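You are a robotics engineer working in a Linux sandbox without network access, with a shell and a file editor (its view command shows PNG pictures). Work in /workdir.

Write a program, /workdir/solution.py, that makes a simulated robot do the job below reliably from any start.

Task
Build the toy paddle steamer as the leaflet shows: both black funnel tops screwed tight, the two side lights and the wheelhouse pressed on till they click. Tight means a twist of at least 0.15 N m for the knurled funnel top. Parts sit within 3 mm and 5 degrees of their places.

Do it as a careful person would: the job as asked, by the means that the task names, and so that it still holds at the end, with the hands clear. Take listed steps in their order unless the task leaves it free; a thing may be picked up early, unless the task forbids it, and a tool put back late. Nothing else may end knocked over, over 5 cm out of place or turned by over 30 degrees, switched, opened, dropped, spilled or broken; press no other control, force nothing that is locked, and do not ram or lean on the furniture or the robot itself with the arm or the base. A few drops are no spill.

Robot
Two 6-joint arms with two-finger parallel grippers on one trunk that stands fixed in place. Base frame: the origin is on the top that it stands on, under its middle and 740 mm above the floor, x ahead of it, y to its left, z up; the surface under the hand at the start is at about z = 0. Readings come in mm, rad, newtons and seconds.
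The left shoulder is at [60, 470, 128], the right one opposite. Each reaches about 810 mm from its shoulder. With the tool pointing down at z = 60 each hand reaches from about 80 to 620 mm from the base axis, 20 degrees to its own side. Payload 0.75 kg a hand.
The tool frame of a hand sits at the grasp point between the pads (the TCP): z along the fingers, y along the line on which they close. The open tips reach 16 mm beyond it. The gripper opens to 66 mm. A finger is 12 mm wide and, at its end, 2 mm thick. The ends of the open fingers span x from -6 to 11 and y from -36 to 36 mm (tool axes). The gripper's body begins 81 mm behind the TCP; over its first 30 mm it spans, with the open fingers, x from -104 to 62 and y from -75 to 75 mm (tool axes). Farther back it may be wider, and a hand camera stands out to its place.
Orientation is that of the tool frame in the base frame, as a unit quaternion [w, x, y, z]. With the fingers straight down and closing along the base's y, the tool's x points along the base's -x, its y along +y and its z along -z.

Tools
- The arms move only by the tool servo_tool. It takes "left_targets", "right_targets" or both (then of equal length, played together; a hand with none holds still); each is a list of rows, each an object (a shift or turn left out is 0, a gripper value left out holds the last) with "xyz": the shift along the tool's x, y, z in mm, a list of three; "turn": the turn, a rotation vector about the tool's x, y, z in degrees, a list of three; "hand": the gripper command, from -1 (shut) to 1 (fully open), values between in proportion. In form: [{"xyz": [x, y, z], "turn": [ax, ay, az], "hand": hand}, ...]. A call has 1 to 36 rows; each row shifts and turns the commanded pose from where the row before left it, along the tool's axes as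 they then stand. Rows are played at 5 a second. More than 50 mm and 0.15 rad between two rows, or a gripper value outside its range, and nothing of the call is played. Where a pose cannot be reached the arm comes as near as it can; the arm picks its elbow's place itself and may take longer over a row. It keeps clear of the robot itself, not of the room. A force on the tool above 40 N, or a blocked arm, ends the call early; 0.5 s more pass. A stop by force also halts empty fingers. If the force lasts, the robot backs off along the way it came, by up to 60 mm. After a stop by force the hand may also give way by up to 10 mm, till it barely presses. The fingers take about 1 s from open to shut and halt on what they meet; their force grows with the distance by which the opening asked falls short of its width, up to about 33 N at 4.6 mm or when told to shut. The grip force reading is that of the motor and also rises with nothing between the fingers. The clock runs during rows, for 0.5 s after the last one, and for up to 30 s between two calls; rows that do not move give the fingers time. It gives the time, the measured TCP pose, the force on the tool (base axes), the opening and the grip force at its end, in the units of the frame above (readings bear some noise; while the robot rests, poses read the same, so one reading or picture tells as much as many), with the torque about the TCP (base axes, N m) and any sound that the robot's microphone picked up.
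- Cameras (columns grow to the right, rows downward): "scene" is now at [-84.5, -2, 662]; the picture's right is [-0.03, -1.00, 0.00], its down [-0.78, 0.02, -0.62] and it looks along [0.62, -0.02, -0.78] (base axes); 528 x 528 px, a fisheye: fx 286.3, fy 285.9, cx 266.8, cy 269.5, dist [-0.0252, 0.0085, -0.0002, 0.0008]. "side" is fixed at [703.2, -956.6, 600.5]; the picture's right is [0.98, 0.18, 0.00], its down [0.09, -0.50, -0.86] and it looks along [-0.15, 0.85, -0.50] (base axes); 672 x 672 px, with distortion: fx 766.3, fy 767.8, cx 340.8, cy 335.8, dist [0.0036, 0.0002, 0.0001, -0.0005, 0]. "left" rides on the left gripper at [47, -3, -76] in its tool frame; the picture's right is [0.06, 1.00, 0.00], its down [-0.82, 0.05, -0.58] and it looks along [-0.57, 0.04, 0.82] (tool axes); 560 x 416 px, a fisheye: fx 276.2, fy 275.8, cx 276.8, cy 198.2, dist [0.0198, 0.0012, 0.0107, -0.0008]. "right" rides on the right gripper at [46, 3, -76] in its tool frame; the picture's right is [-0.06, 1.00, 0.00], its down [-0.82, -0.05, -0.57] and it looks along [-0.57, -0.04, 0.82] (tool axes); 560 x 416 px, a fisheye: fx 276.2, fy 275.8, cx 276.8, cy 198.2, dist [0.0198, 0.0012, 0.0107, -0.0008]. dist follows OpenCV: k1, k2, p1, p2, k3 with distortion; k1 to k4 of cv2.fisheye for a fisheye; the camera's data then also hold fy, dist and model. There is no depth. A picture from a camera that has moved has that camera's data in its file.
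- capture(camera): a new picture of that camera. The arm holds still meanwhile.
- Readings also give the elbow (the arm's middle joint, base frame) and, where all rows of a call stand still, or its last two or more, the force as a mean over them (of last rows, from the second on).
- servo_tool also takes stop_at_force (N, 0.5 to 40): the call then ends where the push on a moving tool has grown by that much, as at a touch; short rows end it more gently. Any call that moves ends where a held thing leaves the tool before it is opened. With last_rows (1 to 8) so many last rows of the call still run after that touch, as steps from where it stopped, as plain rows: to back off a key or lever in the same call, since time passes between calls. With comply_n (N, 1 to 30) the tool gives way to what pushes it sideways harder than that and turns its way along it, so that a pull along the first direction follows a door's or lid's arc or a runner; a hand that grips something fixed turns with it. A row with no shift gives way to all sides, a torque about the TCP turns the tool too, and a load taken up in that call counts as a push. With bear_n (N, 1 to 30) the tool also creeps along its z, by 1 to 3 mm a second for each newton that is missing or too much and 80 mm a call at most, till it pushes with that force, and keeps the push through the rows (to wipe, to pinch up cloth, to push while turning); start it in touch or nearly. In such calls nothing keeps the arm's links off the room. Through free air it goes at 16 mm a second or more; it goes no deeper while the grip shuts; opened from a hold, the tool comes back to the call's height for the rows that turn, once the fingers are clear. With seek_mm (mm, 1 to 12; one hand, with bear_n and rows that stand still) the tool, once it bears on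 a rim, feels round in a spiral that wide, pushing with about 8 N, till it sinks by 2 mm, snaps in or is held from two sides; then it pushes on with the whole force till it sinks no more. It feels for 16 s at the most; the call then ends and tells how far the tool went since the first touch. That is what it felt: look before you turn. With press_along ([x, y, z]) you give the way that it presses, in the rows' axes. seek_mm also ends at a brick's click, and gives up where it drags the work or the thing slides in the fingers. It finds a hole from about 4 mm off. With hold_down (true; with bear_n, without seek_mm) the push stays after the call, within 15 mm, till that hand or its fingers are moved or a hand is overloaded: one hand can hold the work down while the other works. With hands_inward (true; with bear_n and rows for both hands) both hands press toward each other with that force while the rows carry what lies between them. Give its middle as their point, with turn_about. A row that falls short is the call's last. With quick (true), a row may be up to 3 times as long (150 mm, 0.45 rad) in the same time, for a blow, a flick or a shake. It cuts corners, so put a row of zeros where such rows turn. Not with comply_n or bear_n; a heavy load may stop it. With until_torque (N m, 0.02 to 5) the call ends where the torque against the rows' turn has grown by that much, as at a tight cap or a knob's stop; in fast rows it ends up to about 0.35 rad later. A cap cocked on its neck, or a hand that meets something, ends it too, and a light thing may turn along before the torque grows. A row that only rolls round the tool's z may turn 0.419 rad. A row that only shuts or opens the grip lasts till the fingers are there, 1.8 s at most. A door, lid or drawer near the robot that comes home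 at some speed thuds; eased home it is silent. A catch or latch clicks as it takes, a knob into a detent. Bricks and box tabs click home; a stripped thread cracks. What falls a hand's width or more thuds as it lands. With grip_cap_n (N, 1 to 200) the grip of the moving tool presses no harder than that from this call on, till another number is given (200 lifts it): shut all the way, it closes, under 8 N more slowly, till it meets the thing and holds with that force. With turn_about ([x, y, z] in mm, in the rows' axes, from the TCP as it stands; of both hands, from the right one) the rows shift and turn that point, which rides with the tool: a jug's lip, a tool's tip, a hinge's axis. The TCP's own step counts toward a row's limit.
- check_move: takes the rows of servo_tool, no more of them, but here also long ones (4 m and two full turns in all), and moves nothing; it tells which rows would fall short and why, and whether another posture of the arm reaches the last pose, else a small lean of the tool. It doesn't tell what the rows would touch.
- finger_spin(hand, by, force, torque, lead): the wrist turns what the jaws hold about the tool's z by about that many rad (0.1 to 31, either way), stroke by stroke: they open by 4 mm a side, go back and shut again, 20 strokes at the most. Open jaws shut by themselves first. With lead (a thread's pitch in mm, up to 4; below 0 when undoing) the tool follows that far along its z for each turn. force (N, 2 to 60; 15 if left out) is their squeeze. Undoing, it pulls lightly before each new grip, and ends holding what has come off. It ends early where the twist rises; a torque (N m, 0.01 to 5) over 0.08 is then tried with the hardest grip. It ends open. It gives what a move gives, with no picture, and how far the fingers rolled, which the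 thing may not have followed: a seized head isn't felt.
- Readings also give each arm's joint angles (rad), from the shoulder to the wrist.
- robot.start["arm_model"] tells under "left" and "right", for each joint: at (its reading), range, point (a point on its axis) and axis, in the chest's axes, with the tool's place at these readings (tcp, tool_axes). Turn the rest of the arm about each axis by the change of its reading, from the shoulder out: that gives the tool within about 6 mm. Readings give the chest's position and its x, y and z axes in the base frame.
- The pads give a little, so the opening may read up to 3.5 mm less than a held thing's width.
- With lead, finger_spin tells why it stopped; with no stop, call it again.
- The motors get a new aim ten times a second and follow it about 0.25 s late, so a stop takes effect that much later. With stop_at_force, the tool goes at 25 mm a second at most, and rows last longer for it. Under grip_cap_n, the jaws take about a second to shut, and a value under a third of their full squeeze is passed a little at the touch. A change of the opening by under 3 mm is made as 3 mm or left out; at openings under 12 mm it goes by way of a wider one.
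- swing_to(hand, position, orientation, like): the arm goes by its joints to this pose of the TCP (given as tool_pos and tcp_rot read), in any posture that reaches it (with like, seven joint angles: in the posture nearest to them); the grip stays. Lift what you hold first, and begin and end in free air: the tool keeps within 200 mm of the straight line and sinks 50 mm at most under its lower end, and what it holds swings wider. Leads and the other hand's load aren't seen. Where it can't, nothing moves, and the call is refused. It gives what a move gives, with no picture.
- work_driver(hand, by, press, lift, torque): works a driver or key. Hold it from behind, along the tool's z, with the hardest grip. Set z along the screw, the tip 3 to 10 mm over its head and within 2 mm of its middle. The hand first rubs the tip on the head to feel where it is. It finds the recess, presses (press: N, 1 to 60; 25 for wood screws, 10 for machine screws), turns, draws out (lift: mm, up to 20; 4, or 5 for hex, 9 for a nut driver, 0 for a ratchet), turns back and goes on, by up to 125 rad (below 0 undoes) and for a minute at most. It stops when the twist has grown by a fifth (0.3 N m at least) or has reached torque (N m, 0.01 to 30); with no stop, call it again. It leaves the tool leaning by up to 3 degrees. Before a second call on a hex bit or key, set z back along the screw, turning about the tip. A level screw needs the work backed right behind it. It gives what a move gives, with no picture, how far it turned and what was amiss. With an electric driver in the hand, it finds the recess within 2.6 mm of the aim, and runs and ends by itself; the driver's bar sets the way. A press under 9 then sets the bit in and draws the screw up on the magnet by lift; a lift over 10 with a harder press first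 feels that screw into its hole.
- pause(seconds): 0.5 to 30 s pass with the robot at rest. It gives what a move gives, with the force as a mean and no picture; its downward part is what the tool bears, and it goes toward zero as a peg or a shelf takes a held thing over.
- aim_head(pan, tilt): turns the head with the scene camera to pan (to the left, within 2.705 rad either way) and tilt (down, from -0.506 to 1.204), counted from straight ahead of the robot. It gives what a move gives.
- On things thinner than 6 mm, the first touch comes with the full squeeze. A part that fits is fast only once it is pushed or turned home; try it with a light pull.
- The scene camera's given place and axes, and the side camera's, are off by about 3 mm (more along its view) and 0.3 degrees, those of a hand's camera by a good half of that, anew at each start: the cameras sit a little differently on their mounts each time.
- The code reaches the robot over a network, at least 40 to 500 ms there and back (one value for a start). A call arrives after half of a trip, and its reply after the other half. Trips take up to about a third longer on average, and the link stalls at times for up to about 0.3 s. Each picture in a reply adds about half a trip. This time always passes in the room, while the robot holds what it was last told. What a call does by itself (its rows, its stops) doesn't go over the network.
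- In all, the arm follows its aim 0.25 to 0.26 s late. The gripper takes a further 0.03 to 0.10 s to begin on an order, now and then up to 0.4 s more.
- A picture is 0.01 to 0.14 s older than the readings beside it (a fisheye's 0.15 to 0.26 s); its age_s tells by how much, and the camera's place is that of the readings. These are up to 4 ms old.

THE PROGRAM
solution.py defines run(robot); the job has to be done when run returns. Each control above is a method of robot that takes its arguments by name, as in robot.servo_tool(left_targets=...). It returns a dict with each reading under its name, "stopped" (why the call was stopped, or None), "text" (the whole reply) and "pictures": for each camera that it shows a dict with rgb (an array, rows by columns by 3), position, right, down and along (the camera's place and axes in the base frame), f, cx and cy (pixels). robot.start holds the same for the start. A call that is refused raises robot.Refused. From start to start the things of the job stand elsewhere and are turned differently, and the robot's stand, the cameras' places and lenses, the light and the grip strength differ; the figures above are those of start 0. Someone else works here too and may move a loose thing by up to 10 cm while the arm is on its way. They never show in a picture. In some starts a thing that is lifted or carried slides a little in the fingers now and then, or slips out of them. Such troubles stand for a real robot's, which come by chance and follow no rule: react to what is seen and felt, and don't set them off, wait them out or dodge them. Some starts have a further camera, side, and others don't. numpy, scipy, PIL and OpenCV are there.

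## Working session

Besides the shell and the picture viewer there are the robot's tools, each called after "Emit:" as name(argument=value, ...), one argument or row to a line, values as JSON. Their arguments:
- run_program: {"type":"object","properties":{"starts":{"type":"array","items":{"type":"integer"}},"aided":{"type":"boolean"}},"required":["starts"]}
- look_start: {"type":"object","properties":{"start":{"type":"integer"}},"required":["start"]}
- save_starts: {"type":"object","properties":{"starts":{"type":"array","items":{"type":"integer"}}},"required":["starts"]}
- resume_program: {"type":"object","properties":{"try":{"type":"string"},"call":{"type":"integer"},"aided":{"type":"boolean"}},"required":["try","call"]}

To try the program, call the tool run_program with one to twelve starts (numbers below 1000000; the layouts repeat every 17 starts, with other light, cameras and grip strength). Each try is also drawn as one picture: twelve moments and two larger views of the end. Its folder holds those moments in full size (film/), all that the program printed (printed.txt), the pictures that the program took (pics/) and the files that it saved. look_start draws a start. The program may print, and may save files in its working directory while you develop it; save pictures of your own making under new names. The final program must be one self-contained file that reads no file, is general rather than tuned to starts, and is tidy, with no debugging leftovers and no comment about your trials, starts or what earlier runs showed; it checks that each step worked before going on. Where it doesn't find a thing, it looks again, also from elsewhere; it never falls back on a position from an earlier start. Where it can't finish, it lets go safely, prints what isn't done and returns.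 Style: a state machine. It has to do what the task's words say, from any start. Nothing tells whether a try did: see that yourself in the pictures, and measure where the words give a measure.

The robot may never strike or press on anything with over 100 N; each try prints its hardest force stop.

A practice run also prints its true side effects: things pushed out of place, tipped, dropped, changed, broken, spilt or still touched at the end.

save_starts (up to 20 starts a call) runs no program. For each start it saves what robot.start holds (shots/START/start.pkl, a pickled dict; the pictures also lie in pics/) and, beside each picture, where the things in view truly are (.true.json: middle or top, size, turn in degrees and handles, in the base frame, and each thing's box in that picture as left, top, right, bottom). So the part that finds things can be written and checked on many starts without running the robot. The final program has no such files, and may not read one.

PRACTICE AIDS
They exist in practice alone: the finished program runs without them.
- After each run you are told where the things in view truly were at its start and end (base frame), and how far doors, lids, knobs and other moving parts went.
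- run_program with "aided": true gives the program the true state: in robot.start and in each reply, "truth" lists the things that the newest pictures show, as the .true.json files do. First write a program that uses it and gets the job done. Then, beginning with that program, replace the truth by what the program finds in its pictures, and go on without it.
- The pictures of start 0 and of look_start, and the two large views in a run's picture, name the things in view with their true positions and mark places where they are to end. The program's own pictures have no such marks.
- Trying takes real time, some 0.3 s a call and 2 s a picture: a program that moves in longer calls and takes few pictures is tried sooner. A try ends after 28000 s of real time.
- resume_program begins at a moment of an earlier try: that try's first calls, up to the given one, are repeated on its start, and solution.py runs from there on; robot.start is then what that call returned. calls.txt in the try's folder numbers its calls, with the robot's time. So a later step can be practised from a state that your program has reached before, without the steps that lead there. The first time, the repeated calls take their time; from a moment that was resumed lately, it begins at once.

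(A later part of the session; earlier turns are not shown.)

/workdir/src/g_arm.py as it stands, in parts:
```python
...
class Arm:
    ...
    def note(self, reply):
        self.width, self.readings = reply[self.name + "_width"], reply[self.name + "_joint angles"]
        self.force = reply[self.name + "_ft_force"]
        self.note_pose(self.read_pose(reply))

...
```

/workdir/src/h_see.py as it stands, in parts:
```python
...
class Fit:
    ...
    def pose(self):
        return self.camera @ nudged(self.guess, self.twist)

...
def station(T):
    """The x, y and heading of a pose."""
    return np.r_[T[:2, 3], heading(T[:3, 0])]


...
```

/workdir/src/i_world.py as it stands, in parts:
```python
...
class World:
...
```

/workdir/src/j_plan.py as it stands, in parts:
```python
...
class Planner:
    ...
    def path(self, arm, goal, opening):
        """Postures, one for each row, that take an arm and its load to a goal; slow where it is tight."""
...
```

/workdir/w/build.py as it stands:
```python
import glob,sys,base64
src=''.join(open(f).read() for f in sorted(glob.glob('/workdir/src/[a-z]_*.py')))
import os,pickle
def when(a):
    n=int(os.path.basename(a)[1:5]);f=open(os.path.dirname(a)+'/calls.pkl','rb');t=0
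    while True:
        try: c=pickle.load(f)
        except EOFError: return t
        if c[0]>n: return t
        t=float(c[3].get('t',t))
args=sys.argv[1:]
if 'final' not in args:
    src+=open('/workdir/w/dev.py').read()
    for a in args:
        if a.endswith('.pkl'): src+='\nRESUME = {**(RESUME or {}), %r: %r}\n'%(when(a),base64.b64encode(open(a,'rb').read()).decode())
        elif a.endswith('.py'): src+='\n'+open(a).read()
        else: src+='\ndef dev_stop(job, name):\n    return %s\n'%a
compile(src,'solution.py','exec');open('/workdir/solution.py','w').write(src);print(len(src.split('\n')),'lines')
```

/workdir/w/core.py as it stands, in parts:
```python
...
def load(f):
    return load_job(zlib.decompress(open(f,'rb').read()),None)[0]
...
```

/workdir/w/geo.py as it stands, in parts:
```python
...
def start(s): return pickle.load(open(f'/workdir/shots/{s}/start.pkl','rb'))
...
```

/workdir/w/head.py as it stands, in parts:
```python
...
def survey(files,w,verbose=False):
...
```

View /workdir/w/t.png

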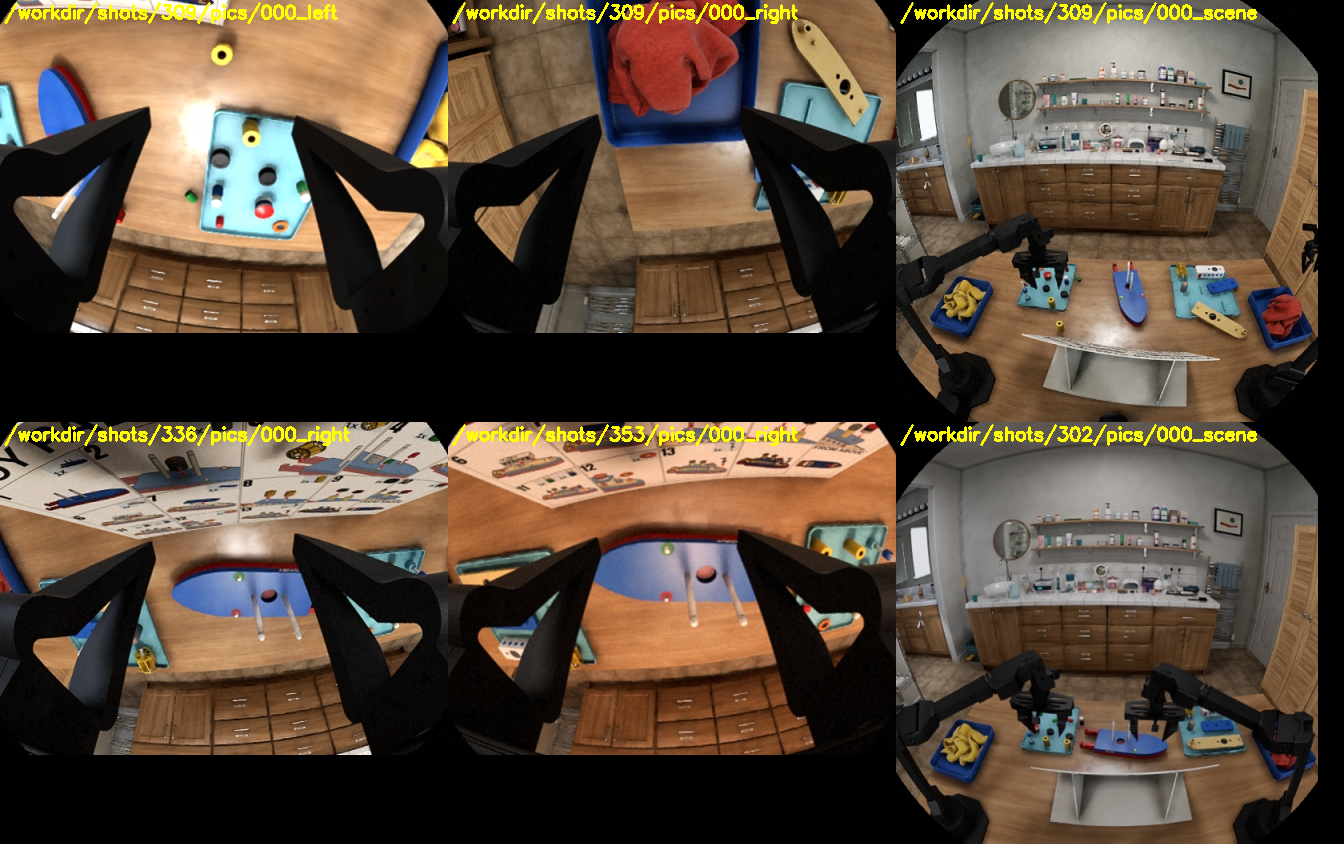

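```bash
cd /workdir/w; cat dev.py | head -80; python build.py "job.setbacks >= 12 or DEV['t'] > 2600"; cat > head5.py <<'E'
from head import *
for d in sorted(glob.glob('/workdir/shots/[23]??'))[int(sys.argv[1])::2]:
    st=pickle.load(open(d+'/start.pkl','rb'));w=World(st)
    for a in w.arms: a.note(st)
    n,wanted=survey([d+'/pics/000_scene.png'],w)
    print(os.path.basename(d),int(os.path.basename(d))%17,' '.join(t.name for t in wanted if not t.found) or 'ok',station(w.easel.pose()),flush=True)
E
(python head5.py 0 > h3a.txt &  python head5.py 1 > h3b.txt; wait); cat h3a.txt h3b.txt | sort -k2n | cut -c1-100 | paste - - | column -t -s$'\t'
```

```text
# ======================= development layer =======================
import base64, io, os, pickle, sys, time, traceback, zlib
np.set_printoptions(precision=1, suppress=True, linewidth=220)
DEV = dict(calls=0, t=0.0, log=[], pics=0, states=0, F=dict(left=0, right=0))
def dlog(*a):
    with open("dev.txt", "a") as f:
        print("[%d %.0f]" % (DEV["calls"], DEV["t"]), *a, file=f)
def shared_objects():
    out = {}
    for name, kind in THINGS.items():
        out["k" + name] = kind
    for n, step in enumerate(STEPS):
        out["s%d" % n] = step
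    return out
class DevPickler(pickle.Pickler):
    def __init__(self, f):
        super().__init__(f); self.ids = {id(v): k for k, v in shared_objects().items()}
    def persistent_id(self, o):
        if isinstance(o, Spy): return "robot"
        return self.ids.get(id(o))
    def reducer_override(self, o):
        if isinstance(o, type) and globals().get(o.__name__) is o and o.__module__ == Job.__module__:
            return (eval, ("__import__('builtins').DEVNS[%r]" % o.__name__,))
        return NotImplemented
class DevUnpickler(pickle.Unpickler):
    def __init__(self, f, robot):
        super().__init__(f); self.robot = robot
    def persistent_load(self, k):
        return self.robot if k == "robot" else shared_objects()[k]
import builtins
builtins.DEVNS = globals()
def dump_job(job, state):
    f = io.BytesIO(); DevPickler(f).dump((job, state, DEV["calls"], DEV["pics"])); return f.getvalue()
def load_job(data, robot):
    return DevUnpickler(io.BytesIO(data), robot).load()
class Spy:
    def __init__(self, robot):
        self.robot, self.start, self.Refused = robot, robot.start, robot.Refused
    def __getattr__(self, name):
        def call(**k):
            r = getattr(self.robot, name)(**k)
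            DEV["calls"] += 1; DEV["t"] = r.get("t", DEV["t"])
            if "left_ft_force" in r: DEV["F"] = {h: np.array(r[h + "_ft_force"]) for h in ("left", "right")}
            light = {a: b for a, b in r.items() if a != "pictures"}
            if name == "capture":
                light["pictures"] = {c: {a: b for a, b in p.items() if a != "rgb"} for c, p in r["pictures"].items()}
            with open("calls.pkl", "ab") as f: pickle.dump((DEV["calls"], name, k, light), f)
            odd = [l for l in r["text"].split("\n") if any(w in l.lower() for w in ("sound", "reach", "click", "thud", "heard", "short"))]
            if r.get("stopped") or odd or name == "finger_spin": dlog("   !!", name, r.get("stopped"), odd if name != "finger_spin" else r["text"][:260].replace("\n", "|"))
            return r
        return call
def draw(view, k=2):
    im = cv2.resize((np.clip(view.picture.rgb, 0, 1)[:, :, ::-1] * 255).astype(np.uint8), None, fx=k, fy=k, interpolation=cv2.INTER_CUBIC)
    for th, f in view.fits.items():
        if not f.count: continue
        for p, dd, ww in zip(f.outline.pixels, f.misfit, f.outline.measure(2)[1]):
            cv2.circle(im, tuple(int(round(v * k + (k - 1) / 2)) for v in p), 1, (0, 0, 255) if ww == 0 else (0, 255, 0) if abs(dd) < .8 else (255, 0, 255), -1)
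        p = f.outline.pixels.mean(0) * k
        cv2.putText(im, f'{th.name[:9]} {f.score:.2f}', (int(p[0]) + 8, int(p[1])), 0, .45, (0, 255, 255) if f.good else (0, 0, 255), 1, cv2.LINE_AA)
    return im
def brief(view):
    return " ".join(f'{th.name.replace(" ", "")[:7]}:{f.score:.2f}{"" if f.good else "!"}' for th, f in view.fits.items() if f.count)
def wrap_method(cls, name, after, before=None):
    old = getattr(cls, name)
    def new(self, *a, **k):
        pre = before(self, *a, **k) if before else None
        out = old(self, *a, **k)
        after(self, out, pre, *a, **k)
        return out
    new.__name__ = name
    setattr(cls, name, new)
def after_look(job, view, pre, arm):
    DEV["pics"] += 1
    cv2.imwrite("v%03d.jpg" % DEV["pics"], draw(view), [cv2.IMWRITE_JPEG_QUALITY, 88])
    now = {t.name for t in job.world.known()}
    dlog("  look v%03d" % DEV["pics"], arm.name, brief(view), *(["+%s" % sorted(now - pre)] if now - pre else []), *(["-%s" % sorted(pre - now)] if pre - now else []))
def before_look(job, arm):
    open("w%03d.pkl" % (DEV["pics"] + 1), "wb").write(zlib.compress(dump_job(job, "look"), 1))
2990 linesbash: column: command not found
```

```bash
cd /workdir/w; cat h3a.txt h3b.txt | sort -k2n | cut -c1-100 | paste - - 
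```

```text
204 0 second bin [120.08  45.62  -0.16]	306 0 second bin [113.44  35.72  -0.16]
323 0 ok [124.48  43.2   -0.17]	340 0 hull second bin [120.64  40.63  -0.16]
357 0 second bin [126.21  40.07  -0.17]	205 1 second bin [122.32  25.    -0.09]
307 1 ok [125.29  23.08  -0.08]	324 1 hull second bin [121.62  24.22  -0.09]
341 1 second bin [122.26  25.22  -0.09]	358 1 ok [123.52  26.51  -0.09]
206 2 second bin [ 127.28 -180.68    0.03]	308 2 second bin [ 122.77 -180.16    0.03]
325 2 big tray second bin [ 120.   -184.14    0.03]	342 2 big tray [ 124.54 -183.28    0.03]
359 2 ok [ 124.65 -181.04    0.03]	207 3 second bin [94.1   6.75 -0.11]
309 3 ok [91.2   6.56 -0.11]	326 3 second bin [96.74  5.24 -0.12]
343 3 second bin [96.15  2.15 -0.1 ]	208 4 hull second bin [118.03   4.43  -0.05]
310 4 second bin [122.08   8.59  -0.05]	327 4 hull second bin [114.63   2.6   -0.06]
344 4 hull second bin [116.86   7.24  -0.05]	209 5 hull second bin [112.35 -66.89  -0.07]
311 5 second bin [108.13 -60.11  -0.07]	328 5 hull second bin [107.18 -57.47  -0.07]
345 5 hull second bin [111.83 -60.28  -0.07]	210 6 ok [ 84.31 -38.18  -0.08]
312 6 second bin [ 88.24 -41.04  -0.08]	329 6 second bin [ 89.18 -39.83  -0.07]
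346 6 ok [ 90.26 -42.16  -0.08]	211 7 ok [106.27  43.87  -0.13]
313 7 second bin [110.19  45.48  -0.12]	330 7 second bin [108.78  44.78  -0.12]
347 7 second bin [114.43  45.66  -0.12]	212 8 second bin [103.59  19.48  -0.09]
314 8 hull big tray second bin [106.31  22.54  -0.09]	331 8 big tray second bin [112.62  23.97  -0.1 ]
348 8 hull big tray second bin [100.44  20.19  -0.1 ]	213 9 second bin [94.71 87.33  0.  ]
315 9 ok [93.53 88.28  0.  ]	332 9 hull big tray second bin [87.44 92.29 -0.  ]
349 9 second bin [91.71 83.61  0.  ]	214 10 second bin [107.34  31.29  -0.02]
316 10 second bin [102.66  30.62  -0.02]	333 10 second bin [102.64  27.83  -0.02]
350 10 big tray second bin [103.52  28.57  -0.02]	215 11 hull second bin [112.89 150.31  -0.02]
300 11 hull second bin [113.74 147.15  -0.02]	317 11 second bin [108.07 149.04  -0.02]
334 11 second bin [111.09 149.49  -0.02]	351 11 hull [106.18 147.24  -0.02]
216 12 second bin [99.81 11.53  0.01]	301 12 second bin [98.54 12.86  0.01]
318 12 hull big tray second bin [95.85  9.16  0.01]	335 12 second bin [99.15 12.08  0.01]
352 12 hull second bin [101.37  14.2    0.02]	200 13 big tray second bin [155.31 -35.     0.01]
217 13 second bin [150.28 -28.2    0.  ]	302 13 second bin [149.17 -29.64   0.  ]
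319 13 second bin [150.37 -34.08  -0.  ]	336 13 big tray second bin [148.81 -31.28   0.01]
353 13 second bin [156.8  -23.3    0.01]	201 14 second bin [ 92.84 -71.1    0.07]
218 14 ok [ 87.49 -75.     0.07]	303 14 second bin [ 90.63 -68.49   0.07]
320 14 hull second bin [ 90.97 -72.74   0.07]	337 14 ok [ 94.46 -68.46   0.06]
354 14 hull second bin [ 88.72 -78.77   0.06]	202 15 hull big tray second bin [99.81 44.85  0.06]
304 15 second bin [103.23  46.72   0.06]	321 15 second bin [99.91 49.    0.06]
338 15 hull big tray second bin [98.06 45.96  0.06]	355 15 hull second bin [98.03 44.92  0.06]
203 16 hull big tray second bin [162.03 -44.15  -0.03]	305 16 hull second bin [150.35 -44.68  -0.03]
322 16 hull second bin [159.48 -41.38  -0.03]	339 16 second bin [155.61 -45.86  -0.03]
356 16 hull second bin [154.6  -52.97  -0.02]	
```

Emit:
run_program(
  starts=[103,309,336,332,353,217,341,351,208,318,321,350],
)

```text
start 103: the program ran to its end; ended at 1559 s after 998 calls; force stops 0; side effects: none; picture: runs/046_start103/film.png
truly, at the start (base frame, mm): steamer hull middle [524.0, -70.0, 68.0], turned -157.0 degrees; toy boiler middle [537.0, -270.0, 25.0], turned 90.0 degrees; paddle wheel middle [632.0, -272.0, 27.0], turned 90.0 degrees; steamer deck middle [363.0, -365.0, 24.0], turned -62.0 degrees; steamer cabin middle [632.0, -393.0, 21.0], turned -76.0 degrees; cabin roof middle [537.0, -393.0, 21.0], turned 90.0 degrees; steamer funnel middle [457.0, 287.0, 24.0], turned -179.0 degrees; steamer funnel middle [374.0, 185.0, 20.0], turned -7.0 degrees; life ring middle [602.0, 356.0, 9.0], turned -40.0 degrees; flag mast middle [458.0, 357.0, 54.0], turned 90.0 degrees; toy captain middle [593.0, 255.0, 23.0], turned 121.0 degrees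; toy sailor middle [562.0, 295.0, 23.0], turned 134.0 degrees; knurled funnel top middle [435.0, 156.0, 8.0], turned 50.0 degrees; knurled funnel top middle [657.0, 246.0, 12.0], turned 103.0 degrees; red side light middle [590.0, 180.0, 8.0], turned 100.0 degrees; green side light middle [481.0, 233.0, 12.0], turned 135.0 degrees
truly, at the end (base frame, mm): steamer hull middle [301.0, 374.0, 68.0], turned 38.0 degrees; toy boiler middle [289.0, 365.0, 41.0], turned 101.0 degrees; paddle wheel middle [187.0, 288.0, 29.0], turned 38.0 degrees; steamer deck middle [320.0, 389.0, 48.0], turned 38.0 degrees; steamer cabin middle [306.0, 378.0, 59.0], turned 39.0 degrees; cabin roof middle [306.0, 379.0, 85.0], turned 39.0 degrees; steamer funnel middle [268.0, 348.0, 104.0], turned -156.0 degrees; steamer funnel middle [312.0, 382.0, 104.0], turned 15.0 degrees; life ring middle [399.0, 451.0, 47.0], turned -1.0 degrees; flag mast middle [399.0, 451.0, 92.0], turned 38.0 degrees; toy captain middle [374.0, 432.0, 61.0], turned -79.0 degrees; toy sailor middle [235.0, 323.0, 61.0], turned -172.0 degrees; knurled funnel top middle [311.0, 382.0, 132.0], turned 64.0 degrees; knurled funnel top middle [267.0, 348.0, 131.0], turned 93.0 degrees; red side light middle [310.0, 432.0, 46.0], turned 49.0 degrees; green side light middle [359.0, 369.0, 46.0], turned 150.0 degrees
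setback 207 take red light the thing is not where it was
setback 311 insert deck stopped in row 9 (right hand): the held thing left the tool; the comma
t 1559 calls 998 pics 184 real 3359 left 0

start 309: the program ran to its end; ended at 1458 s after 948 calls; force stops 0; side effects: none; picture: runs/046_start309/film.png
truly, at the start (base frame, mm): steamer hull middle [528.0, -37.0, 68.0], turned -169.0 degrees; toy boiler middle [547.0, -259.0, 25.0], turned 88.0 degrees; paddle wheel middle [642.0, -265.0, 27.0], turned 88.0 degrees; steamer deck middle [368.0, -374.0, 24.0], turned -129.0 degrees; steamer cabin middle [637.0, -396.0, 21.0], turned 88.0 degrees; cabin roof middle [552.0, -438.0, 22.0], turned 100.0 degrees; steamer funnel middle [441.0, 250.0, 24.0], turned 58.0 degrees; steamer funnel middle [342.0, 197.0, 20.0], turned 151.0 degrees; life ring middle [642.0, 357.0, 9.0], turned 90.0 degrees; flag mast middle [458.0, 357.0, 54.0], turned 90.0 degrees; toy captain middle [566.0, 219.0, 23.0], turned -103.0 degrees; toy sailor middle [533.0, 362.0, 23.0], turned -101.0 degrees; knurled funnel top middle [498.0, 215.0, 12.0], turned 131.0 degrees; knurled funnel top middle [519.0, 295.0, 12.0], turned 90.0 degrees; red side light middle [642.0, 233.0, 16.0], turned 90.0 degrees; green side light middle [592.0, 175.0, 8.0], turned -138.0 degrees
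truly, at the end (base frame, mm): steamer hull middle [297.0, 365.0, 68.0], turned 32.0 degrees; toy boiler middle [284.0, 358.0, 41.0], turned 79.0 degrees; paddle wheel middle [177.0, 288.0, 29.0], turned 32.0 degrees; steamer deck middle [317.0, 378.0, 48.0], turned 32.0 degrees; steamer cabin middle [302.0, 369.0, 59.0], turned 33.0 degrees; cabin roof middle [303.0, 369.0, 85.0], turned 32.0 degrees; steamer funnel middle [261.0, 342.0, 104.0], turned 60.0 degrees; steamer funnel middle [309.0, 372.0, 104.0], turned 165.0 degrees; life ring middle [403.0, 432.0, 47.0], turned 127.0 degrees; flag mast middle [403.0, 432.0, 92.0], turned 32.0 degrees; toy captain middle [377.0, 415.0, 61.0], turned -147.0 degrees; toy sailor middle [227.0, 320.0, 61.0], turned -35.0 degrees; knurled funnel top middle [308.0, 372.0, 131.0], turned 167.0 degrees; knurled funnel top middle [261.0, 343.0, 132.0], turned 51.0 degrees; red side light middle [312.0, 422.0, 46.0], turned -4.0 degrees; green side light middle [354.0, 354.0, 46.0], turned -53.0 degrees
t 1458 calls 948 pics 171 real 3207 left 0

start 336: the program ran to its end; ended at 1921 s after 1038 calls; force stops 0; side effects: none; picture: runs/046_start336/film.png
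truly, at the start (base frame, mm): steamer hull middle [469.0, -45.0, 68.0], turned -99.0 degrees; toy boiler middle [546.0, -318.0, 25.0], turned 86.0 degrees; paddle wheel middle [640.0, -326.0, 27.0], turned 86.0 degrees; steamer deck middle [448.0, -399.0, 26.0], turned 86.0 degrees; steamer cabin middle [632.0, -458.0, 21.0], turned 86.0 degrees; cabin roof middle [538.0, -440.0, 21.0], turned 86.0 degrees; steamer funnel middle [453.0, 163.0, 24.0], turned 88.0 degrees; steamer funnel middle [458.0, 245.0, 24.0], turned 90.0 degrees; life ring middle [659.0, 249.0, 9.0], turned -59.0 degrees; flag mast middle [458.0, 307.0, 54.0], turned 90.0 degrees; toy captain middle [586.0, 125.0, 19.0], turned 64.0 degrees; toy sailor middle [620.0, 312.0, 23.0], turned 12.0 degrees; knurled funnel top middle [502.0, 165.0, 12.0], turned 106.0 degrees; knurled funnel top middle [519.0, 245.0, 12.0], turned 90.0 degrees; red side light middle [593.0, 176.0, 12.0], turned -109.0 degrees; green side light middle [588.0, 238.0, 12.0], turned 132.0 degrees
truly, at the end (base frame, mm): steamer hull middle [287.0, 355.0, 68.0], turned 24.0 degrees; toy boiler middle [275.0, 349.0, 41.0], turned 90.0 degrees; paddle wheel middle [157.0, 296.0, 29.0], turned -156.0 degrees; steamer deck middle [308.0, 365.0, 48.0], turned 24.0 degrees; steamer cabin middle [293.0, 358.0, 59.0], turned 24.0 degrees; cabin roof middle [293.0, 357.0, 85.0], turned 24.0 degrees; steamer funnel middle [249.0, 338.0, 104.0], turned 88.0 degrees; steamer funnel middle [299.0, 361.0, 104.0], turned 108.0 degrees; life ring middle [400.0, 406.0, 47.0], turned 83.0 degrees; flag mast middle [400.0, 406.0, 92.0], turned 26.0 degrees; toy captain middle [371.0, 393.0, 61.0], turned -24.0 degrees; toy sailor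 middle [211.0, 321.0, 61.0], turned 58.0 degrees; knurled funnel top middle [299.0, 360.0, 131.0], turned 162.0 degrees; knurled funnel top middle [248.0, 338.0, 132.0], turned 95.0 degrees; red side light middle [309.0, 409.0, 46.0], turned 117.0 degrees; green side light middle [342.0, 336.0, 46.0], turned -11.0 degrees
setback 77 take boiler the thing is not where it was
setback 339 insert deck the part cannot be placed with this grip
setback 342 insert deck the part cannot be placed with this grip
setback 369 insert deck the part cannot be placed with this grip
setback 372 insert deck the part cannot be placed with this grip
t 1921 calls 1038 pics 181 real 4098 left 0

start 332: the program ran to its end; ended at 1272 s after 901 calls; force stops 0; side effects: none; picture: runs/046_start332/film.png
truly, at the start (base frame, mm): steamer hull middle [493.0, 121.0, 68.0], turned -19.0 degrees; toy boiler middle [543.0, -171.0, 25.0], turned 88.0 degrees; paddle wheel middle [638.0, -176.0, 27.0], turned 88.0 degrees; steamer deck middle [378.0, -290.0, 24.0], turned 99.0 degrees; steamer cabin middle [634.0, -308.0, 21.0], turned 88.0 degrees; cabin roof middle [539.0, -294.0, 21.0], turned 88.0 degrees; steamer funnel middle [396.0, 271.0, 20.0], turned 64.0 degrees; steamer funnel middle [444.0, 418.0, 24.0], turned 113.0 degrees; life ring middle [642.0, 457.0, 9.0], turned 90.0 degrees; flag mast middle [458.0, 457.0, 54.0], turned 90.0 degrees; toy captain middle [581.0, 333.0, 23.0], turned 90.0 degrees; toy sailor middle [601.0, 443.0, 23.0], turned 163.0 degrees; knurled funnel top middle [615.0, 381.0, 12.0], turned 31.0 degrees; knurled funnel top middle [523.0, 353.0, 12.0], turned 159.0 degrees; red side light middle [575.0, 283.0, 8.0],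 turned -10.0 degrees; green side light middle [657.0, 282.0, 8.0], turned -93.0 degrees
truly, at the end (base frame, mm): steamer hull middle [436.0, 147.0, 68.0], turned 52.0 degrees; toy boiler middle [427.0, 135.0, 41.0], turned 97.0 degrees; paddle wheel middle [348.0, 34.0, 29.0], turned 52.0 degrees; steamer deck middle [450.0, 165.0, 48.0], turned 52.0 degrees; steamer cabin middle [439.0, 152.0, 59.0], turned 52.0 degrees; cabin roof middle [440.0, 152.0, 85.0], turned 52.0 degrees; steamer funnel middle [445.0, 157.0, 104.0], turned 61.0 degrees; steamer funnel middle [410.0, 114.0, 104.0], turned 10.0 degrees; life ring middle [512.0, 245.0, 47.0], turned 108.0 degrees; flag mast middle [512.0, 244.0, 92.0], turned 54.0 degrees; toy captain middle [494.0, 221.0, 61.0], turned -20.0 degrees; toy sailor middle [385.0, 80.0, 61.0], turned -148.0 degrees; knurled funnel top middle [410.0, 113.0, 131.0], turned -3.0 degrees; knurled funnel top middle [444.0, 158.0, 131.0], turned 120.0 degrees; red side light middle [430.0, 205.0, 46.0], turned -29.0 degrees; green side light middle [494.0, 156.0, 46.0], turned 33.0 degrees
setback 279 insert red light the boat is not where it was
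setback 355 take cabin the thing is not where it was
t 1272 calls 901 pics 164 real 2873 left 0

start 353: the program ran to its end; ended at 1773 s after 972 calls; force stops 0; side effects: none; picture: runs/046_start353/film.png
truly, at the start (base frame, mm): steamer hull middle [469.0, -45.0, 68.0], turned -99.0 degrees; toy boiler middle [546.0, -318.0, 25.0], turned 86.0 degrees; paddle wheel middle [640.0, -326.0, 27.0], turned 86.0 degrees; steamer deck middle [448.0, -399.0, 26.0], turned 86.0 degrees; steamer cabin middle [632.0, -458.0, 21.0], turned 86.0 degrees; cabin roof middle [538.0, -440.0, 21.0], turned 86.0 degrees; steamer funnel middle [453.0, 163.0, 24.0], turned 88.0 degrees; steamer funnel middle [458.0, 245.0, 24.0], turned 90.0 degrees; life ring middle [659.0, 249.0, 9.0], turned -59.0 degrees; flag mast middle [458.0, 307.0, 54.0], turned 90.0 degrees; toy captain middle [586.0, 125.0, 19.0], turned 64.0 degrees; toy sailor middle [620.0, 312.0, 23.0], turned 12.0 degrees; knurled funnel top middle [502.0, 165.0, 12.0], turned 106.0 degrees; knurled funnel top middle [519.0, 245.0, 12.0], turned 90.0 degrees; red side light middle [593.0, 176.0, 12.0], turned -109.0 degrees; green side light middle [588.0, 238.0, 12.0], turned 132.0 degrees
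truly, at the end (base frame, mm): steamer hull middle [323.0, 363.0, 68.0], turned 26.0 degrees; toy boiler middle [309.0, 356.0, 41.0], turned 171.0 degrees; paddle wheel middle [195.0, 298.0, 29.0], turned 26.0 degrees; steamer deck middle [344.0, 372.0, 48.0], turned 26.0 degrees; steamer cabin middle [328.0, 366.0, 59.0], turned 26.0 degrees; cabin roof middle [329.0, 366.0, 85.0], turned 26.0 degrees; steamer funnel middle [284.0, 344.0, 104.0], turned 93.0 degrees; steamer funnel middle [335.0, 368.0, 104.0], turned 142.0 degrees; life ring middle [435.0, 417.0, 47.0], turned 89.0 degrees; flag mast middle [434.0, 417.0, 92.0], turned 27.0 degrees; toy captain middle [407.0, 403.0, 61.0], turned -17.0 degrees; toy sailor middle [248.0, 326.0, 61.0], turned 175.0 degrees; knurled funnel top middle [334.0, 368.0, 131.0], turned 156.0 degrees; knurled funnel top middle [284.0, 344.0, 131.0], turned 63.0 degrees; red side light middle [343.0, 417.0, 46.0], turned 104.0 degrees; green side light middle [378.0, 345.0, 46.0], turned 87.0 degrees
t 1772 calls 972 pics 166 real 3815 left 0

start 217: the program ran to its end; ended at 1758 s after 1049 calls; force stops 0; side effects: none; picture: runs/046_start217/film.png
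truly, at the start (base frame, mm): steamer hull middle [469.0, -45.0, 68.0], turned -99.0 degrees; toy boiler middle [546.0, -318.0, 25.0], turned 86.0 degrees; paddle wheel middle [640.0, -326.0, 27.0], turned 86.0 degrees; steamer deck middle [448.0, -399.0, 26.0], turned 86.0 degrees; steamer cabin middle [632.0, -458.0, 21.0], turned 86.0 degrees; cabin roof middle [538.0, -440.0, 21.0], turned 86.0 degrees; steamer funnel middle [453.0, 163.0, 24.0], turned 88.0 degrees; steamer funnel middle [458.0, 245.0, 24.0], turned 90.0 degrees; life ring middle [659.0, 249.0, 9.0], turned -59.0 degrees; flag mast middle [458.0, 307.0, 54.0], turned 90.0 degrees; toy captain middle [586.0, 125.0, 19.0], turned 64.0 degrees; toy sailor middle [620.0, 312.0, 23.0], turned 12.0 degrees; knurled funnel top middle [502.0, 165.0, 12.0], turned 106.0 degrees; knurled funnel top middle [519.0, 245.0, 12.0], turned 90.0 degrees; red side light middle [593.0, 176.0, 12.0], turned -109.0 degrees; green side light middle [588.0, 238.0, 12.0], turned 132.0 degrees
truly, at the end (base frame, mm): steamer hull middle [312.0, 377.0, 68.0], turned 26.0 degrees; toy boiler middle [299.0, 371.0, 41.0], turned 91.0 degrees; paddle wheel middle [184.0, 314.0, 29.0], turned -153.0 degrees; steamer deck middle [333.0, 388.0, 48.0], turned 26.0 degrees; steamer cabin middle [318.0, 380.0, 59.0], turned 26.0 degrees; cabin roof middle [318.0, 380.0, 85.0], turned 27.0 degrees; steamer funnel middle [274.0, 358.0, 104.0], turned 97.0 degrees; steamer funnel middle [324.0, 383.0, 104.0], turned 116.0 degrees; life ring middle [423.0, 434.0, 47.0], turned 178.0 degrees; flag mast middle [424.0, 433.0, 92.0], turned 27.0 degrees; toy captain middle [396.0, 419.0, 61.0], turned -19.0 degrees; toy sailor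 middle [238.0, 340.0, 61.0], turned 60.0 degrees; knurled funnel top middle [324.0, 383.0, 131.0], turned 155.0 degrees; knurled funnel top middle [274.0, 358.0, 131.0], turned 72.0 degrees; red side light middle [332.0, 431.0, 46.0], turned 108.0 degrees; green side light middle [368.0, 360.0, 46.0], turned 70.0 degrees
t 1758 calls 1049 pics 177 real 3912 left 0

start 341: the program ran to its end; ended at 1307 s after 761 calls; force stops 0; side effects: none; picture: runs/046_start341/film.png
truly, at the start (base frame, mm): steamer hull middle [524.0, -70.0, 68.0], turned -157.0 degrees; toy boiler middle [537.0, -270.0, 25.0], turned 90.0 degrees; paddle wheel middle [632.0, -272.0, 27.0], turned 90.0 degrees; steamer deck middle [363.0, -365.0, 24.0], turned -62.0 degrees; steamer cabin middle [632.0, -393.0, 21.0], turned -76.0 degrees; cabin roof middle [537.0, -393.0, 21.0], turned 90.0 degrees; steamer funnel middle [457.0, 287.0, 24.0], turned -179.0 degrees; steamer funnel middle [374.0, 185.0, 20.0], turned -7.0 degrees; life ring middle [602.0, 356.0, 9.0], turned -40.0 degrees; flag mast middle [458.0, 357.0, 54.0], turned 90.0 degrees; toy captain middle [593.0, 255.0, 23.0], turned 121.0 degrees; toy sailor middle [562.0, 295.0, 23.0], turned 134.0 degrees; knurled funnel top middle [435.0, 156.0, 8.0], turned 50.0 degrees; knurled funnel top middle [657.0, 246.0, 12.0], turned 103.0 degrees; red side light middle [590.0, 180.0, 8.0], turned 100.0 degrees; green side light middle [481.0, 233.0, 12.0], turned 135.0 degrees
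truly, at the end (base frame, mm): steamer hull middle [359.0, -55.0, 68.0], turned 88.0 degrees; toy boiler middle [359.0, -70.0, 41.0], turned 126.0 degrees; paddle wheel middle [354.0, -198.0, 29.0], turned -92.0 degrees; steamer deck middle [360.0, -32.0, 48.0], turned 88.0 degrees; steamer cabin middle [360.0, -49.0, 59.0], turned 87.0 degrees; cabin roof middle [360.0, -49.0, 81.0], turned 87.0 degrees; steamer funnel middle [456.0, 288.0, 24.0], turned -179.0 degrees; steamer funnel middle [374.0, 185.0, 20.0], turned -7.0 degrees; life ring middle [601.0, 357.0, 9.0], turned -40.0 degrees; flag mast middle [457.0, 358.0, 54.0], turned 90.0 degrees; toy captain middle [592.0, 256.0, 23.0], turned 121.0 degrees; toy sailor middle [561.0, 296.0, 23.0], turned 134.0 degrees; knurled funnel top middle [435.0, 156.0, 8.0], turned 50.0 degrees; knurled funnel top middle [656.0, 247.0, 12.0], turned 103.0 degrees; red side light middle [321.0, -12.0, 46.0], turned -73.0 degrees; green side light middle [400.0, -15.0, 46.0], turned -129.0 degrees
setback 421 insert roof stopped in row 17 (right hand): the held thing left the tool; the comm
setback 524 insert roof the part has swung round since the move was planned
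setback 527 insert roof the part cannot be placed with this grip
setback 530 insert roof the part cannot be placed with this grip
setback 681 insert roof the part has swung round since the move was planned
Not done: roof, aft funnel, fore funnel, aft top, fore top, wheelhouse, sailor, captain, life ring, mast
t 1307 calls 761 pics 140 real 2744 left 10

start 351: the program ran to its end; ended at 2190 s after 1182 calls; force stops 0; side effects: none; picture: runs/046_start351/film.png
truly, at the start (base frame, mm): steamer hull middle [567.0, -39.0, 68.0], turned -25.0 degrees; toy boiler middle [545.0, -231.0, 25.0], turned 87.0 degrees; paddle wheel middle [640.0, -239.0, 27.0], turned 87.0 degrees; steamer deck middle [444.0, -307.0, 26.0], turned -91.0 degrees; steamer cabin middle [616.0, -375.0, 21.0], turned 73.0 degrees; cabin roof middle [538.0, -354.0, 21.0], turned 87.0 degrees; steamer funnel middle [439.0, 363.0, 24.0], turned 146.0 degrees; steamer funnel middle [380.0, 269.0, 20.0], turned 89.0 degrees; life ring middle [499.0, 398.0, 9.0], turned -76.0 degrees; flag mast middle [458.0, 407.0, 54.0], turned 90.0 degrees; toy captain middle [461.0, 295.0, 23.0], turned -113.0 degrees; toy sailor middle [610.0, 355.0, 23.0], turned 100.0 degrees; knurled funnel top middle [536.0, 226.0, 8.0], turned -57.0 degrees; knurled funnel top middle [511.0, 291.0, 12.0], turned 28.0 degrees; red side light middle [659.0, 289.0, 12.0], turned -14.0 degrees; green side light middle [629.0, 230.0, 8.0], turned 178.0 degrees
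truly, at the end (base frame, mm): steamer hull middle [365.0, 164.0, 68.0], turned 90.0 degrees; toy boiler middle [364.0, 149.0, 41.0], turned -122.0 degrees; paddle wheel middle [365.0, 20.0, 29.0], turned 90.0 degrees; steamer deck middle [364.0, 187.0, 48.0], turned 90.0 degrees; steamer cabin middle [366.0, 169.0, 59.0], turned 90.0 degrees; cabin roof middle [365.0, 171.0, 85.0], turned 90.0 degrees; steamer funnel middle [364.0, 121.0, 104.0], turned 64.0 degrees; steamer funnel middle [365.0, 177.0, 104.0], turned 11.0 degrees; life ring middle [364.0, 287.0, 47.0], turned -47.0 degrees; flag mast middle [364.0, 287.0, 92.0], turned 92.0 degrees; toy captain middle [364.0, 256.0, 61.0], turned 154.0 degrees; toy sailor middle [365.0, 79.0, 61.0], turned 106.0 degrees; knurled funnel top middle [365.0, 177.0, 131.0], turned -21.0 degrees; knurled funnel top middle [365.0, 121.0, 131.0], turned 3.0 degrees; red side light middle [325.0, 206.0, 46.0], turned -19.0 degrees; green side light middle [405.0, 206.0, 46.0], turned 83.0 degrees
t 2190 calls 1182 pics 239 real 4245 left 0

start 208: the program ran to its end; ended at 1754 s after 1102 calls; force stops 1, the hardest at 40 N; side effects: none; picture: runs/046_start208/film.png
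truly, at the start (base frame, mm): steamer hull middle [530.0, -45.0, 68.0], turned -43.0 degrees; toy boiler middle [537.0, -270.0, 25.0], turned 90.0 degrees; paddle wheel middle [632.0, -272.0, 27.0], turned 90.0 degrees; steamer deck middle [373.0, -397.0, 23.0], turned 100.0 degrees; steamer cabin middle [632.0, -404.0, 21.0], turned 90.0 degrees; cabin roof middle [537.0, -393.0, 21.0], turned 90.0 degrees; steamer funnel middle [355.0, 210.0, 20.0], turned 153.0 degrees; steamer funnel middle [458.0, 223.0, 24.0], turned -18.0 degrees; life ring middle [642.0, 357.0, 9.0], turned 90.0 degrees; flag mast middle [458.0, 357.0, 54.0], turned 90.0 degrees; toy captain middle [571.0, 286.0, 23.0], turned -130.0 degrees; toy sailor middle [580.0, 178.0, 19.0], turned 154.0 degrees; knurled funnel top middle [508.0, 248.0, 12.0], turned 57.0 degrees; knurled funnel top middle [620.0, 310.0, 12.0], turned 171.0 degrees; red side light middle [504.0, 185.0, 8.0], turned -171.0 degrees; green side light middle [612.0, 271.0, 12.0], turned -95.0 degrees
truly, at the end (base frame, mm): steamer hull middle [291.0, 379.0, 68.0], turned 40.0 degrees; toy boiler middle [280.0, 370.0, 41.0], turned 91.0 degrees; paddle wheel middle [180.0, 290.0, 29.0], turned 40.0 degrees; steamer deck middle [309.0, 395.0, 48.0], turned 40.0 degrees; steamer cabin middle [297.0, 383.0, 59.0], turned 40.0 degrees; cabin roof middle [295.0, 384.0, 85.0], turned 40.0 degrees; steamer funnel middle [301.0, 388.0, 104.0], turned -179.0 degrees; steamer funnel middle [258.0, 352.0, 104.0], turned -18.0 degrees; life ring middle [387.0, 460.0, 47.0], turned 161.0 degrees; flag mast middle [386.0, 460.0, 92.0], turned 40.0 degrees; toy captain middle [363.0, 439.0, 61.0], turned -157.0 degrees; toy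 sailor middle [227.0, 327.0, 61.0], turned -104.0 degrees; knurled funnel top middle [258.0, 352.0, 131.0], turned 44.0 degrees; knurled funnel top middle [301.0, 388.0, 131.0], turned 152.0 degrees; red side light middle [298.0, 437.0, 46.0], turned -23.0 degrees; green side light middle [349.0, 376.0, 47.0], turned 56.0 degrees
t 1754 calls 1102 pics 186 real 3811 left 0

start 318: the program ran to its end; ended at 1475 s after 975 calls; force stops 0; side effects: none; picture: runs/046_start318/film.png
truly, at the start (base frame, mm): steamer hull middle [550.0, -28.0, 68.0], turned -112.0 degrees; toy boiler middle [540.0, -272.0, 25.0], turned 91.0 degrees; paddle wheel middle [635.0, -272.0, 27.0], turned 91.0 degrees; steamer deck middle [375.0, -358.0, 25.0], turned 148.0 degrees; steamer cabin middle [639.0, -404.0, 21.0], turned 91.0 degrees; cabin roof middle [546.0, -431.0, 20.0], turned -95.0 degrees; steamer funnel middle [324.0, 236.0, 20.0], turned 100.0 degrees; steamer funnel middle [459.0, 168.0, 20.0], turned -1.0 degrees; life ring middle [621.0, 175.0, 5.0], turned -164.0 degrees; flag mast middle [440.0, 361.0, 54.0], turned 90.0 degrees; toy captain middle [569.0, 306.0, 23.0], turned -55.0 degrees; toy sailor middle [520.0, 189.0, 19.0], turned 3.0 degrees; knurled funnel top middle [590.0, 245.0, 12.0], turned 56.0 degrees; knurled funnel top middle [613.0, 361.0, 12.0], turned 168.0 degrees; red side light middle [542.0, 229.0, 12.0], turned 33.0 degrees; green side light middle [624.0, 299.0, 16.0], turned 90.0 degrees
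truly, at the end (base frame, mm): steamer hull middle [285.0, 385.0, 68.0], turned 42.0 degrees; toy boiler middle [273.0, 375.0, 41.0], turned -140.0 degrees; paddle wheel middle [177.0, 291.0, 29.0], turned 42.0 degrees; steamer deck middle [303.0, 400.0, 48.0], turned 42.0 degrees; steamer cabin middle [290.0, 389.0, 59.0], turned 41.0 degrees; cabin roof middle [290.0, 389.0, 85.0], turned 41.0 degrees; steamer funnel middle [295.0, 394.0, 104.0], turned 126.0 degrees; steamer funnel middle [252.0, 357.0, 104.0], turned 4.0 degrees; life ring middle [378.0, 467.0, 47.0], turned 145.0 degrees; flag mast middle [378.0, 468.0, 92.0], turned 44.0 degrees; toy captain middle [355.0, 446.0, 61.0], turned 83.0 degrees; toy sailor middle [223.0, 330.0, 61.0], turned 130.0 degrees; knurled funnel top middle [253.0, 356.0, 131.0], turned 47.0 degrees; knurled funnel top middle [294.0, 394.0, 131.0], turned -152.0 degrees; red side light middle [290.0, 443.0, 46.0], turned -19.0 degrees; green side light middle [343.0, 383.0, 46.0], turned -6.0 degrees
setback 648 take fore top the thing is not where it was
t 1475 calls 975 pics 167 real 3206 left 0

start 321: the program ran to its end; ended at 1381 s after 942 calls; force stops 0; side effects: none; picture: runs/046_start321/film.png
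truly, at the start (base frame, mm): steamer hull middle [499.0, 14.0, 68.0], turned -132.0 degrees; toy boiler middle [543.0, -215.0, 25.0], turned 88.0 degrees; paddle wheel middle [638.0, -221.0, 27.0], turned 88.0 degrees; steamer deck middle [408.0, -323.0, 28.0], turned -66.0 degrees; steamer cabin middle [634.0, -352.0, 21.0], turned 88.0 degrees; cabin roof middle [539.0, -338.0, 21.0], turned 88.0 degrees; steamer funnel middle [403.0, 259.0, 20.0], turned -133.0 degrees; steamer funnel middle [458.0, 345.0, 24.0], turned 90.0 degrees; life ring middle [592.0, 394.0, 9.0], turned 83.0 degrees; flag mast middle [458.0, 407.0, 54.0], turned 90.0 degrees; toy captain middle [517.0, 230.0, 19.0], turned -79.0 degrees; toy sailor middle [608.0, 337.0, 23.0], turned 21.0 degrees; knurled funnel top middle [523.0, 294.0, 12.0], turned 0.0 degrees; knurled funnel top middle [519.0, 345.0, 12.0], turned 90.0 degrees; red side light middle [570.0, 259.0, 12.0], turned -176.0 degrees; green side light middle [653.0, 312.0, 12.0], turned -105.0 degrees
truly, at the end (base frame, mm): steamer hull middle [363.0, 138.0, 68.0], turned 108.0 degrees; toy boiler middle [369.0, 124.0, 41.0], turned -102.0 degrees; paddle wheel middle [407.0, 2.0, 29.0], turned 108.0 degrees; steamer deck middle [357.0, 159.0, 48.0], turned 108.0 degrees; steamer cabin middle [362.0, 144.0, 59.0], turned 107.0 degrees; cabin roof middle [362.0, 144.0, 85.0], turned 108.0 degrees; steamer funnel middle [359.0, 150.0, 104.0], turned -153.0 degrees; steamer funnel middle [376.0, 97.0, 104.0], turned 90.0 degrees; life ring middle [326.0, 256.0, 47.0], turned 36.0 degrees; flag mast middle [326.0, 256.0, 92.0], turned 109.0 degrees; toy captain middle [336.0, 226.0, 61.0], turned -79.0 degrees; toy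 sailor middle [390.0, 57.0, 61.0], turned 43.0 degrees; knurled funnel top middle [359.0, 150.0, 131.0], turned -46.0 degrees; knurled funnel top middle [377.0, 97.0, 131.0], turned 44.0 degrees; red side light middle [313.0, 166.0, 46.0], turned -2.0 degrees; green side light middle [389.0, 190.0, 46.0], turned 97.0 degrees
setback 664 take fore top the thing is not where it was
t 1381 calls 942 pics 172 real 2932 left 0

start 350: the program ran to its end; ended at 1541 s after 1026 calls; force stops 0; side effects: none; picture: runs/046_start350/film.png
truly, at the start (base frame, mm): steamer hull middle [526.0, -34.0, 68.0], turned 108.0 degrees; toy boiler middle [531.0, -280.0, 25.0], turned 90.0 degrees; paddle wheel middle [626.0, -282.0, 27.0], turned 90.0 degrees; steamer deck middle [368.0, -380.0, 26.0], turned -46.0 degrees; steamer cabin middle [625.0, -414.0, 21.0], turned 90.0 degrees; cabin roof middle [530.0, -403.0, 21.0], turned 90.0 degrees; steamer funnel middle [378.0, 168.0, 20.0], turned -16.0 degrees; steamer funnel middle [446.0, 315.0, 24.0], turned -40.0 degrees; life ring middle [610.0, 223.0, 9.0], turned 134.0 degrees; flag mast middle [458.0, 357.0, 54.0], turned 90.0 degrees; toy captain middle [547.0, 175.0, 19.0], turned -40.0 degrees; toy sailor middle [504.0, 336.0, 23.0], turned -6.0 degrees; knurled funnel top middle [519.0, 233.0, 12.0], turned 90.0 degrees; knurled funnel top middle [469.0, 250.0, 12.0], turned 62.0 degrees; red side light middle [544.0, 351.0, 12.0], turned 126.0 degrees; green side light middle [519.0, 279.0, 12.0], turned 114.0 degrees
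truly, at the end (base frame, mm): steamer hull middle [309.0, 330.0, 68.0], turned -59.0 degrees; toy boiler middle [300.0, 343.0, 41.0], turned -101.0 degrees; paddle wheel middle [235.0, 453.0, 29.0], turned -58.0 degrees; steamer deck middle [320.0, 311.0, 48.0], turned -59.0 degrees; steamer cabin middle [313.0, 325.0, 59.0], turned -57.0 degrees; cabin roof middle [312.0, 324.0, 85.0], turned -60.0 degrees; steamer funnel middle [316.0, 319.0, 104.0], turned 42.0 degrees; steamer funnel middle [287.0, 367.0, 104.0], turned -131.0 degrees; life ring middle [372.0, 224.0, 47.0], turned 136.0 degrees; flag mast middle [373.0, 224.0, 92.0], turned -59.0 degrees; toy captain middle [356.0, 251.0, 61.0], turned -177.0 degrees; toy sailor middle [265.0, 402.0, 61.0], turned 108.0 degrees; knurled funnel top middle [286.0, 367.0, 131.0], turned 59.0 degrees; knurled funnel top middle [315.0, 319.0, 131.0], turned 52.0 degrees; red side light middle [365.0, 315.0, 46.0], turned -76.0 degrees; green side light middle [296.0, 274.0, 46.0], turned -2.0 degrees
setback 171 insert green light the boat is not where it was
t 1541 calls 1026 pics 173 real 3601 left 0
```

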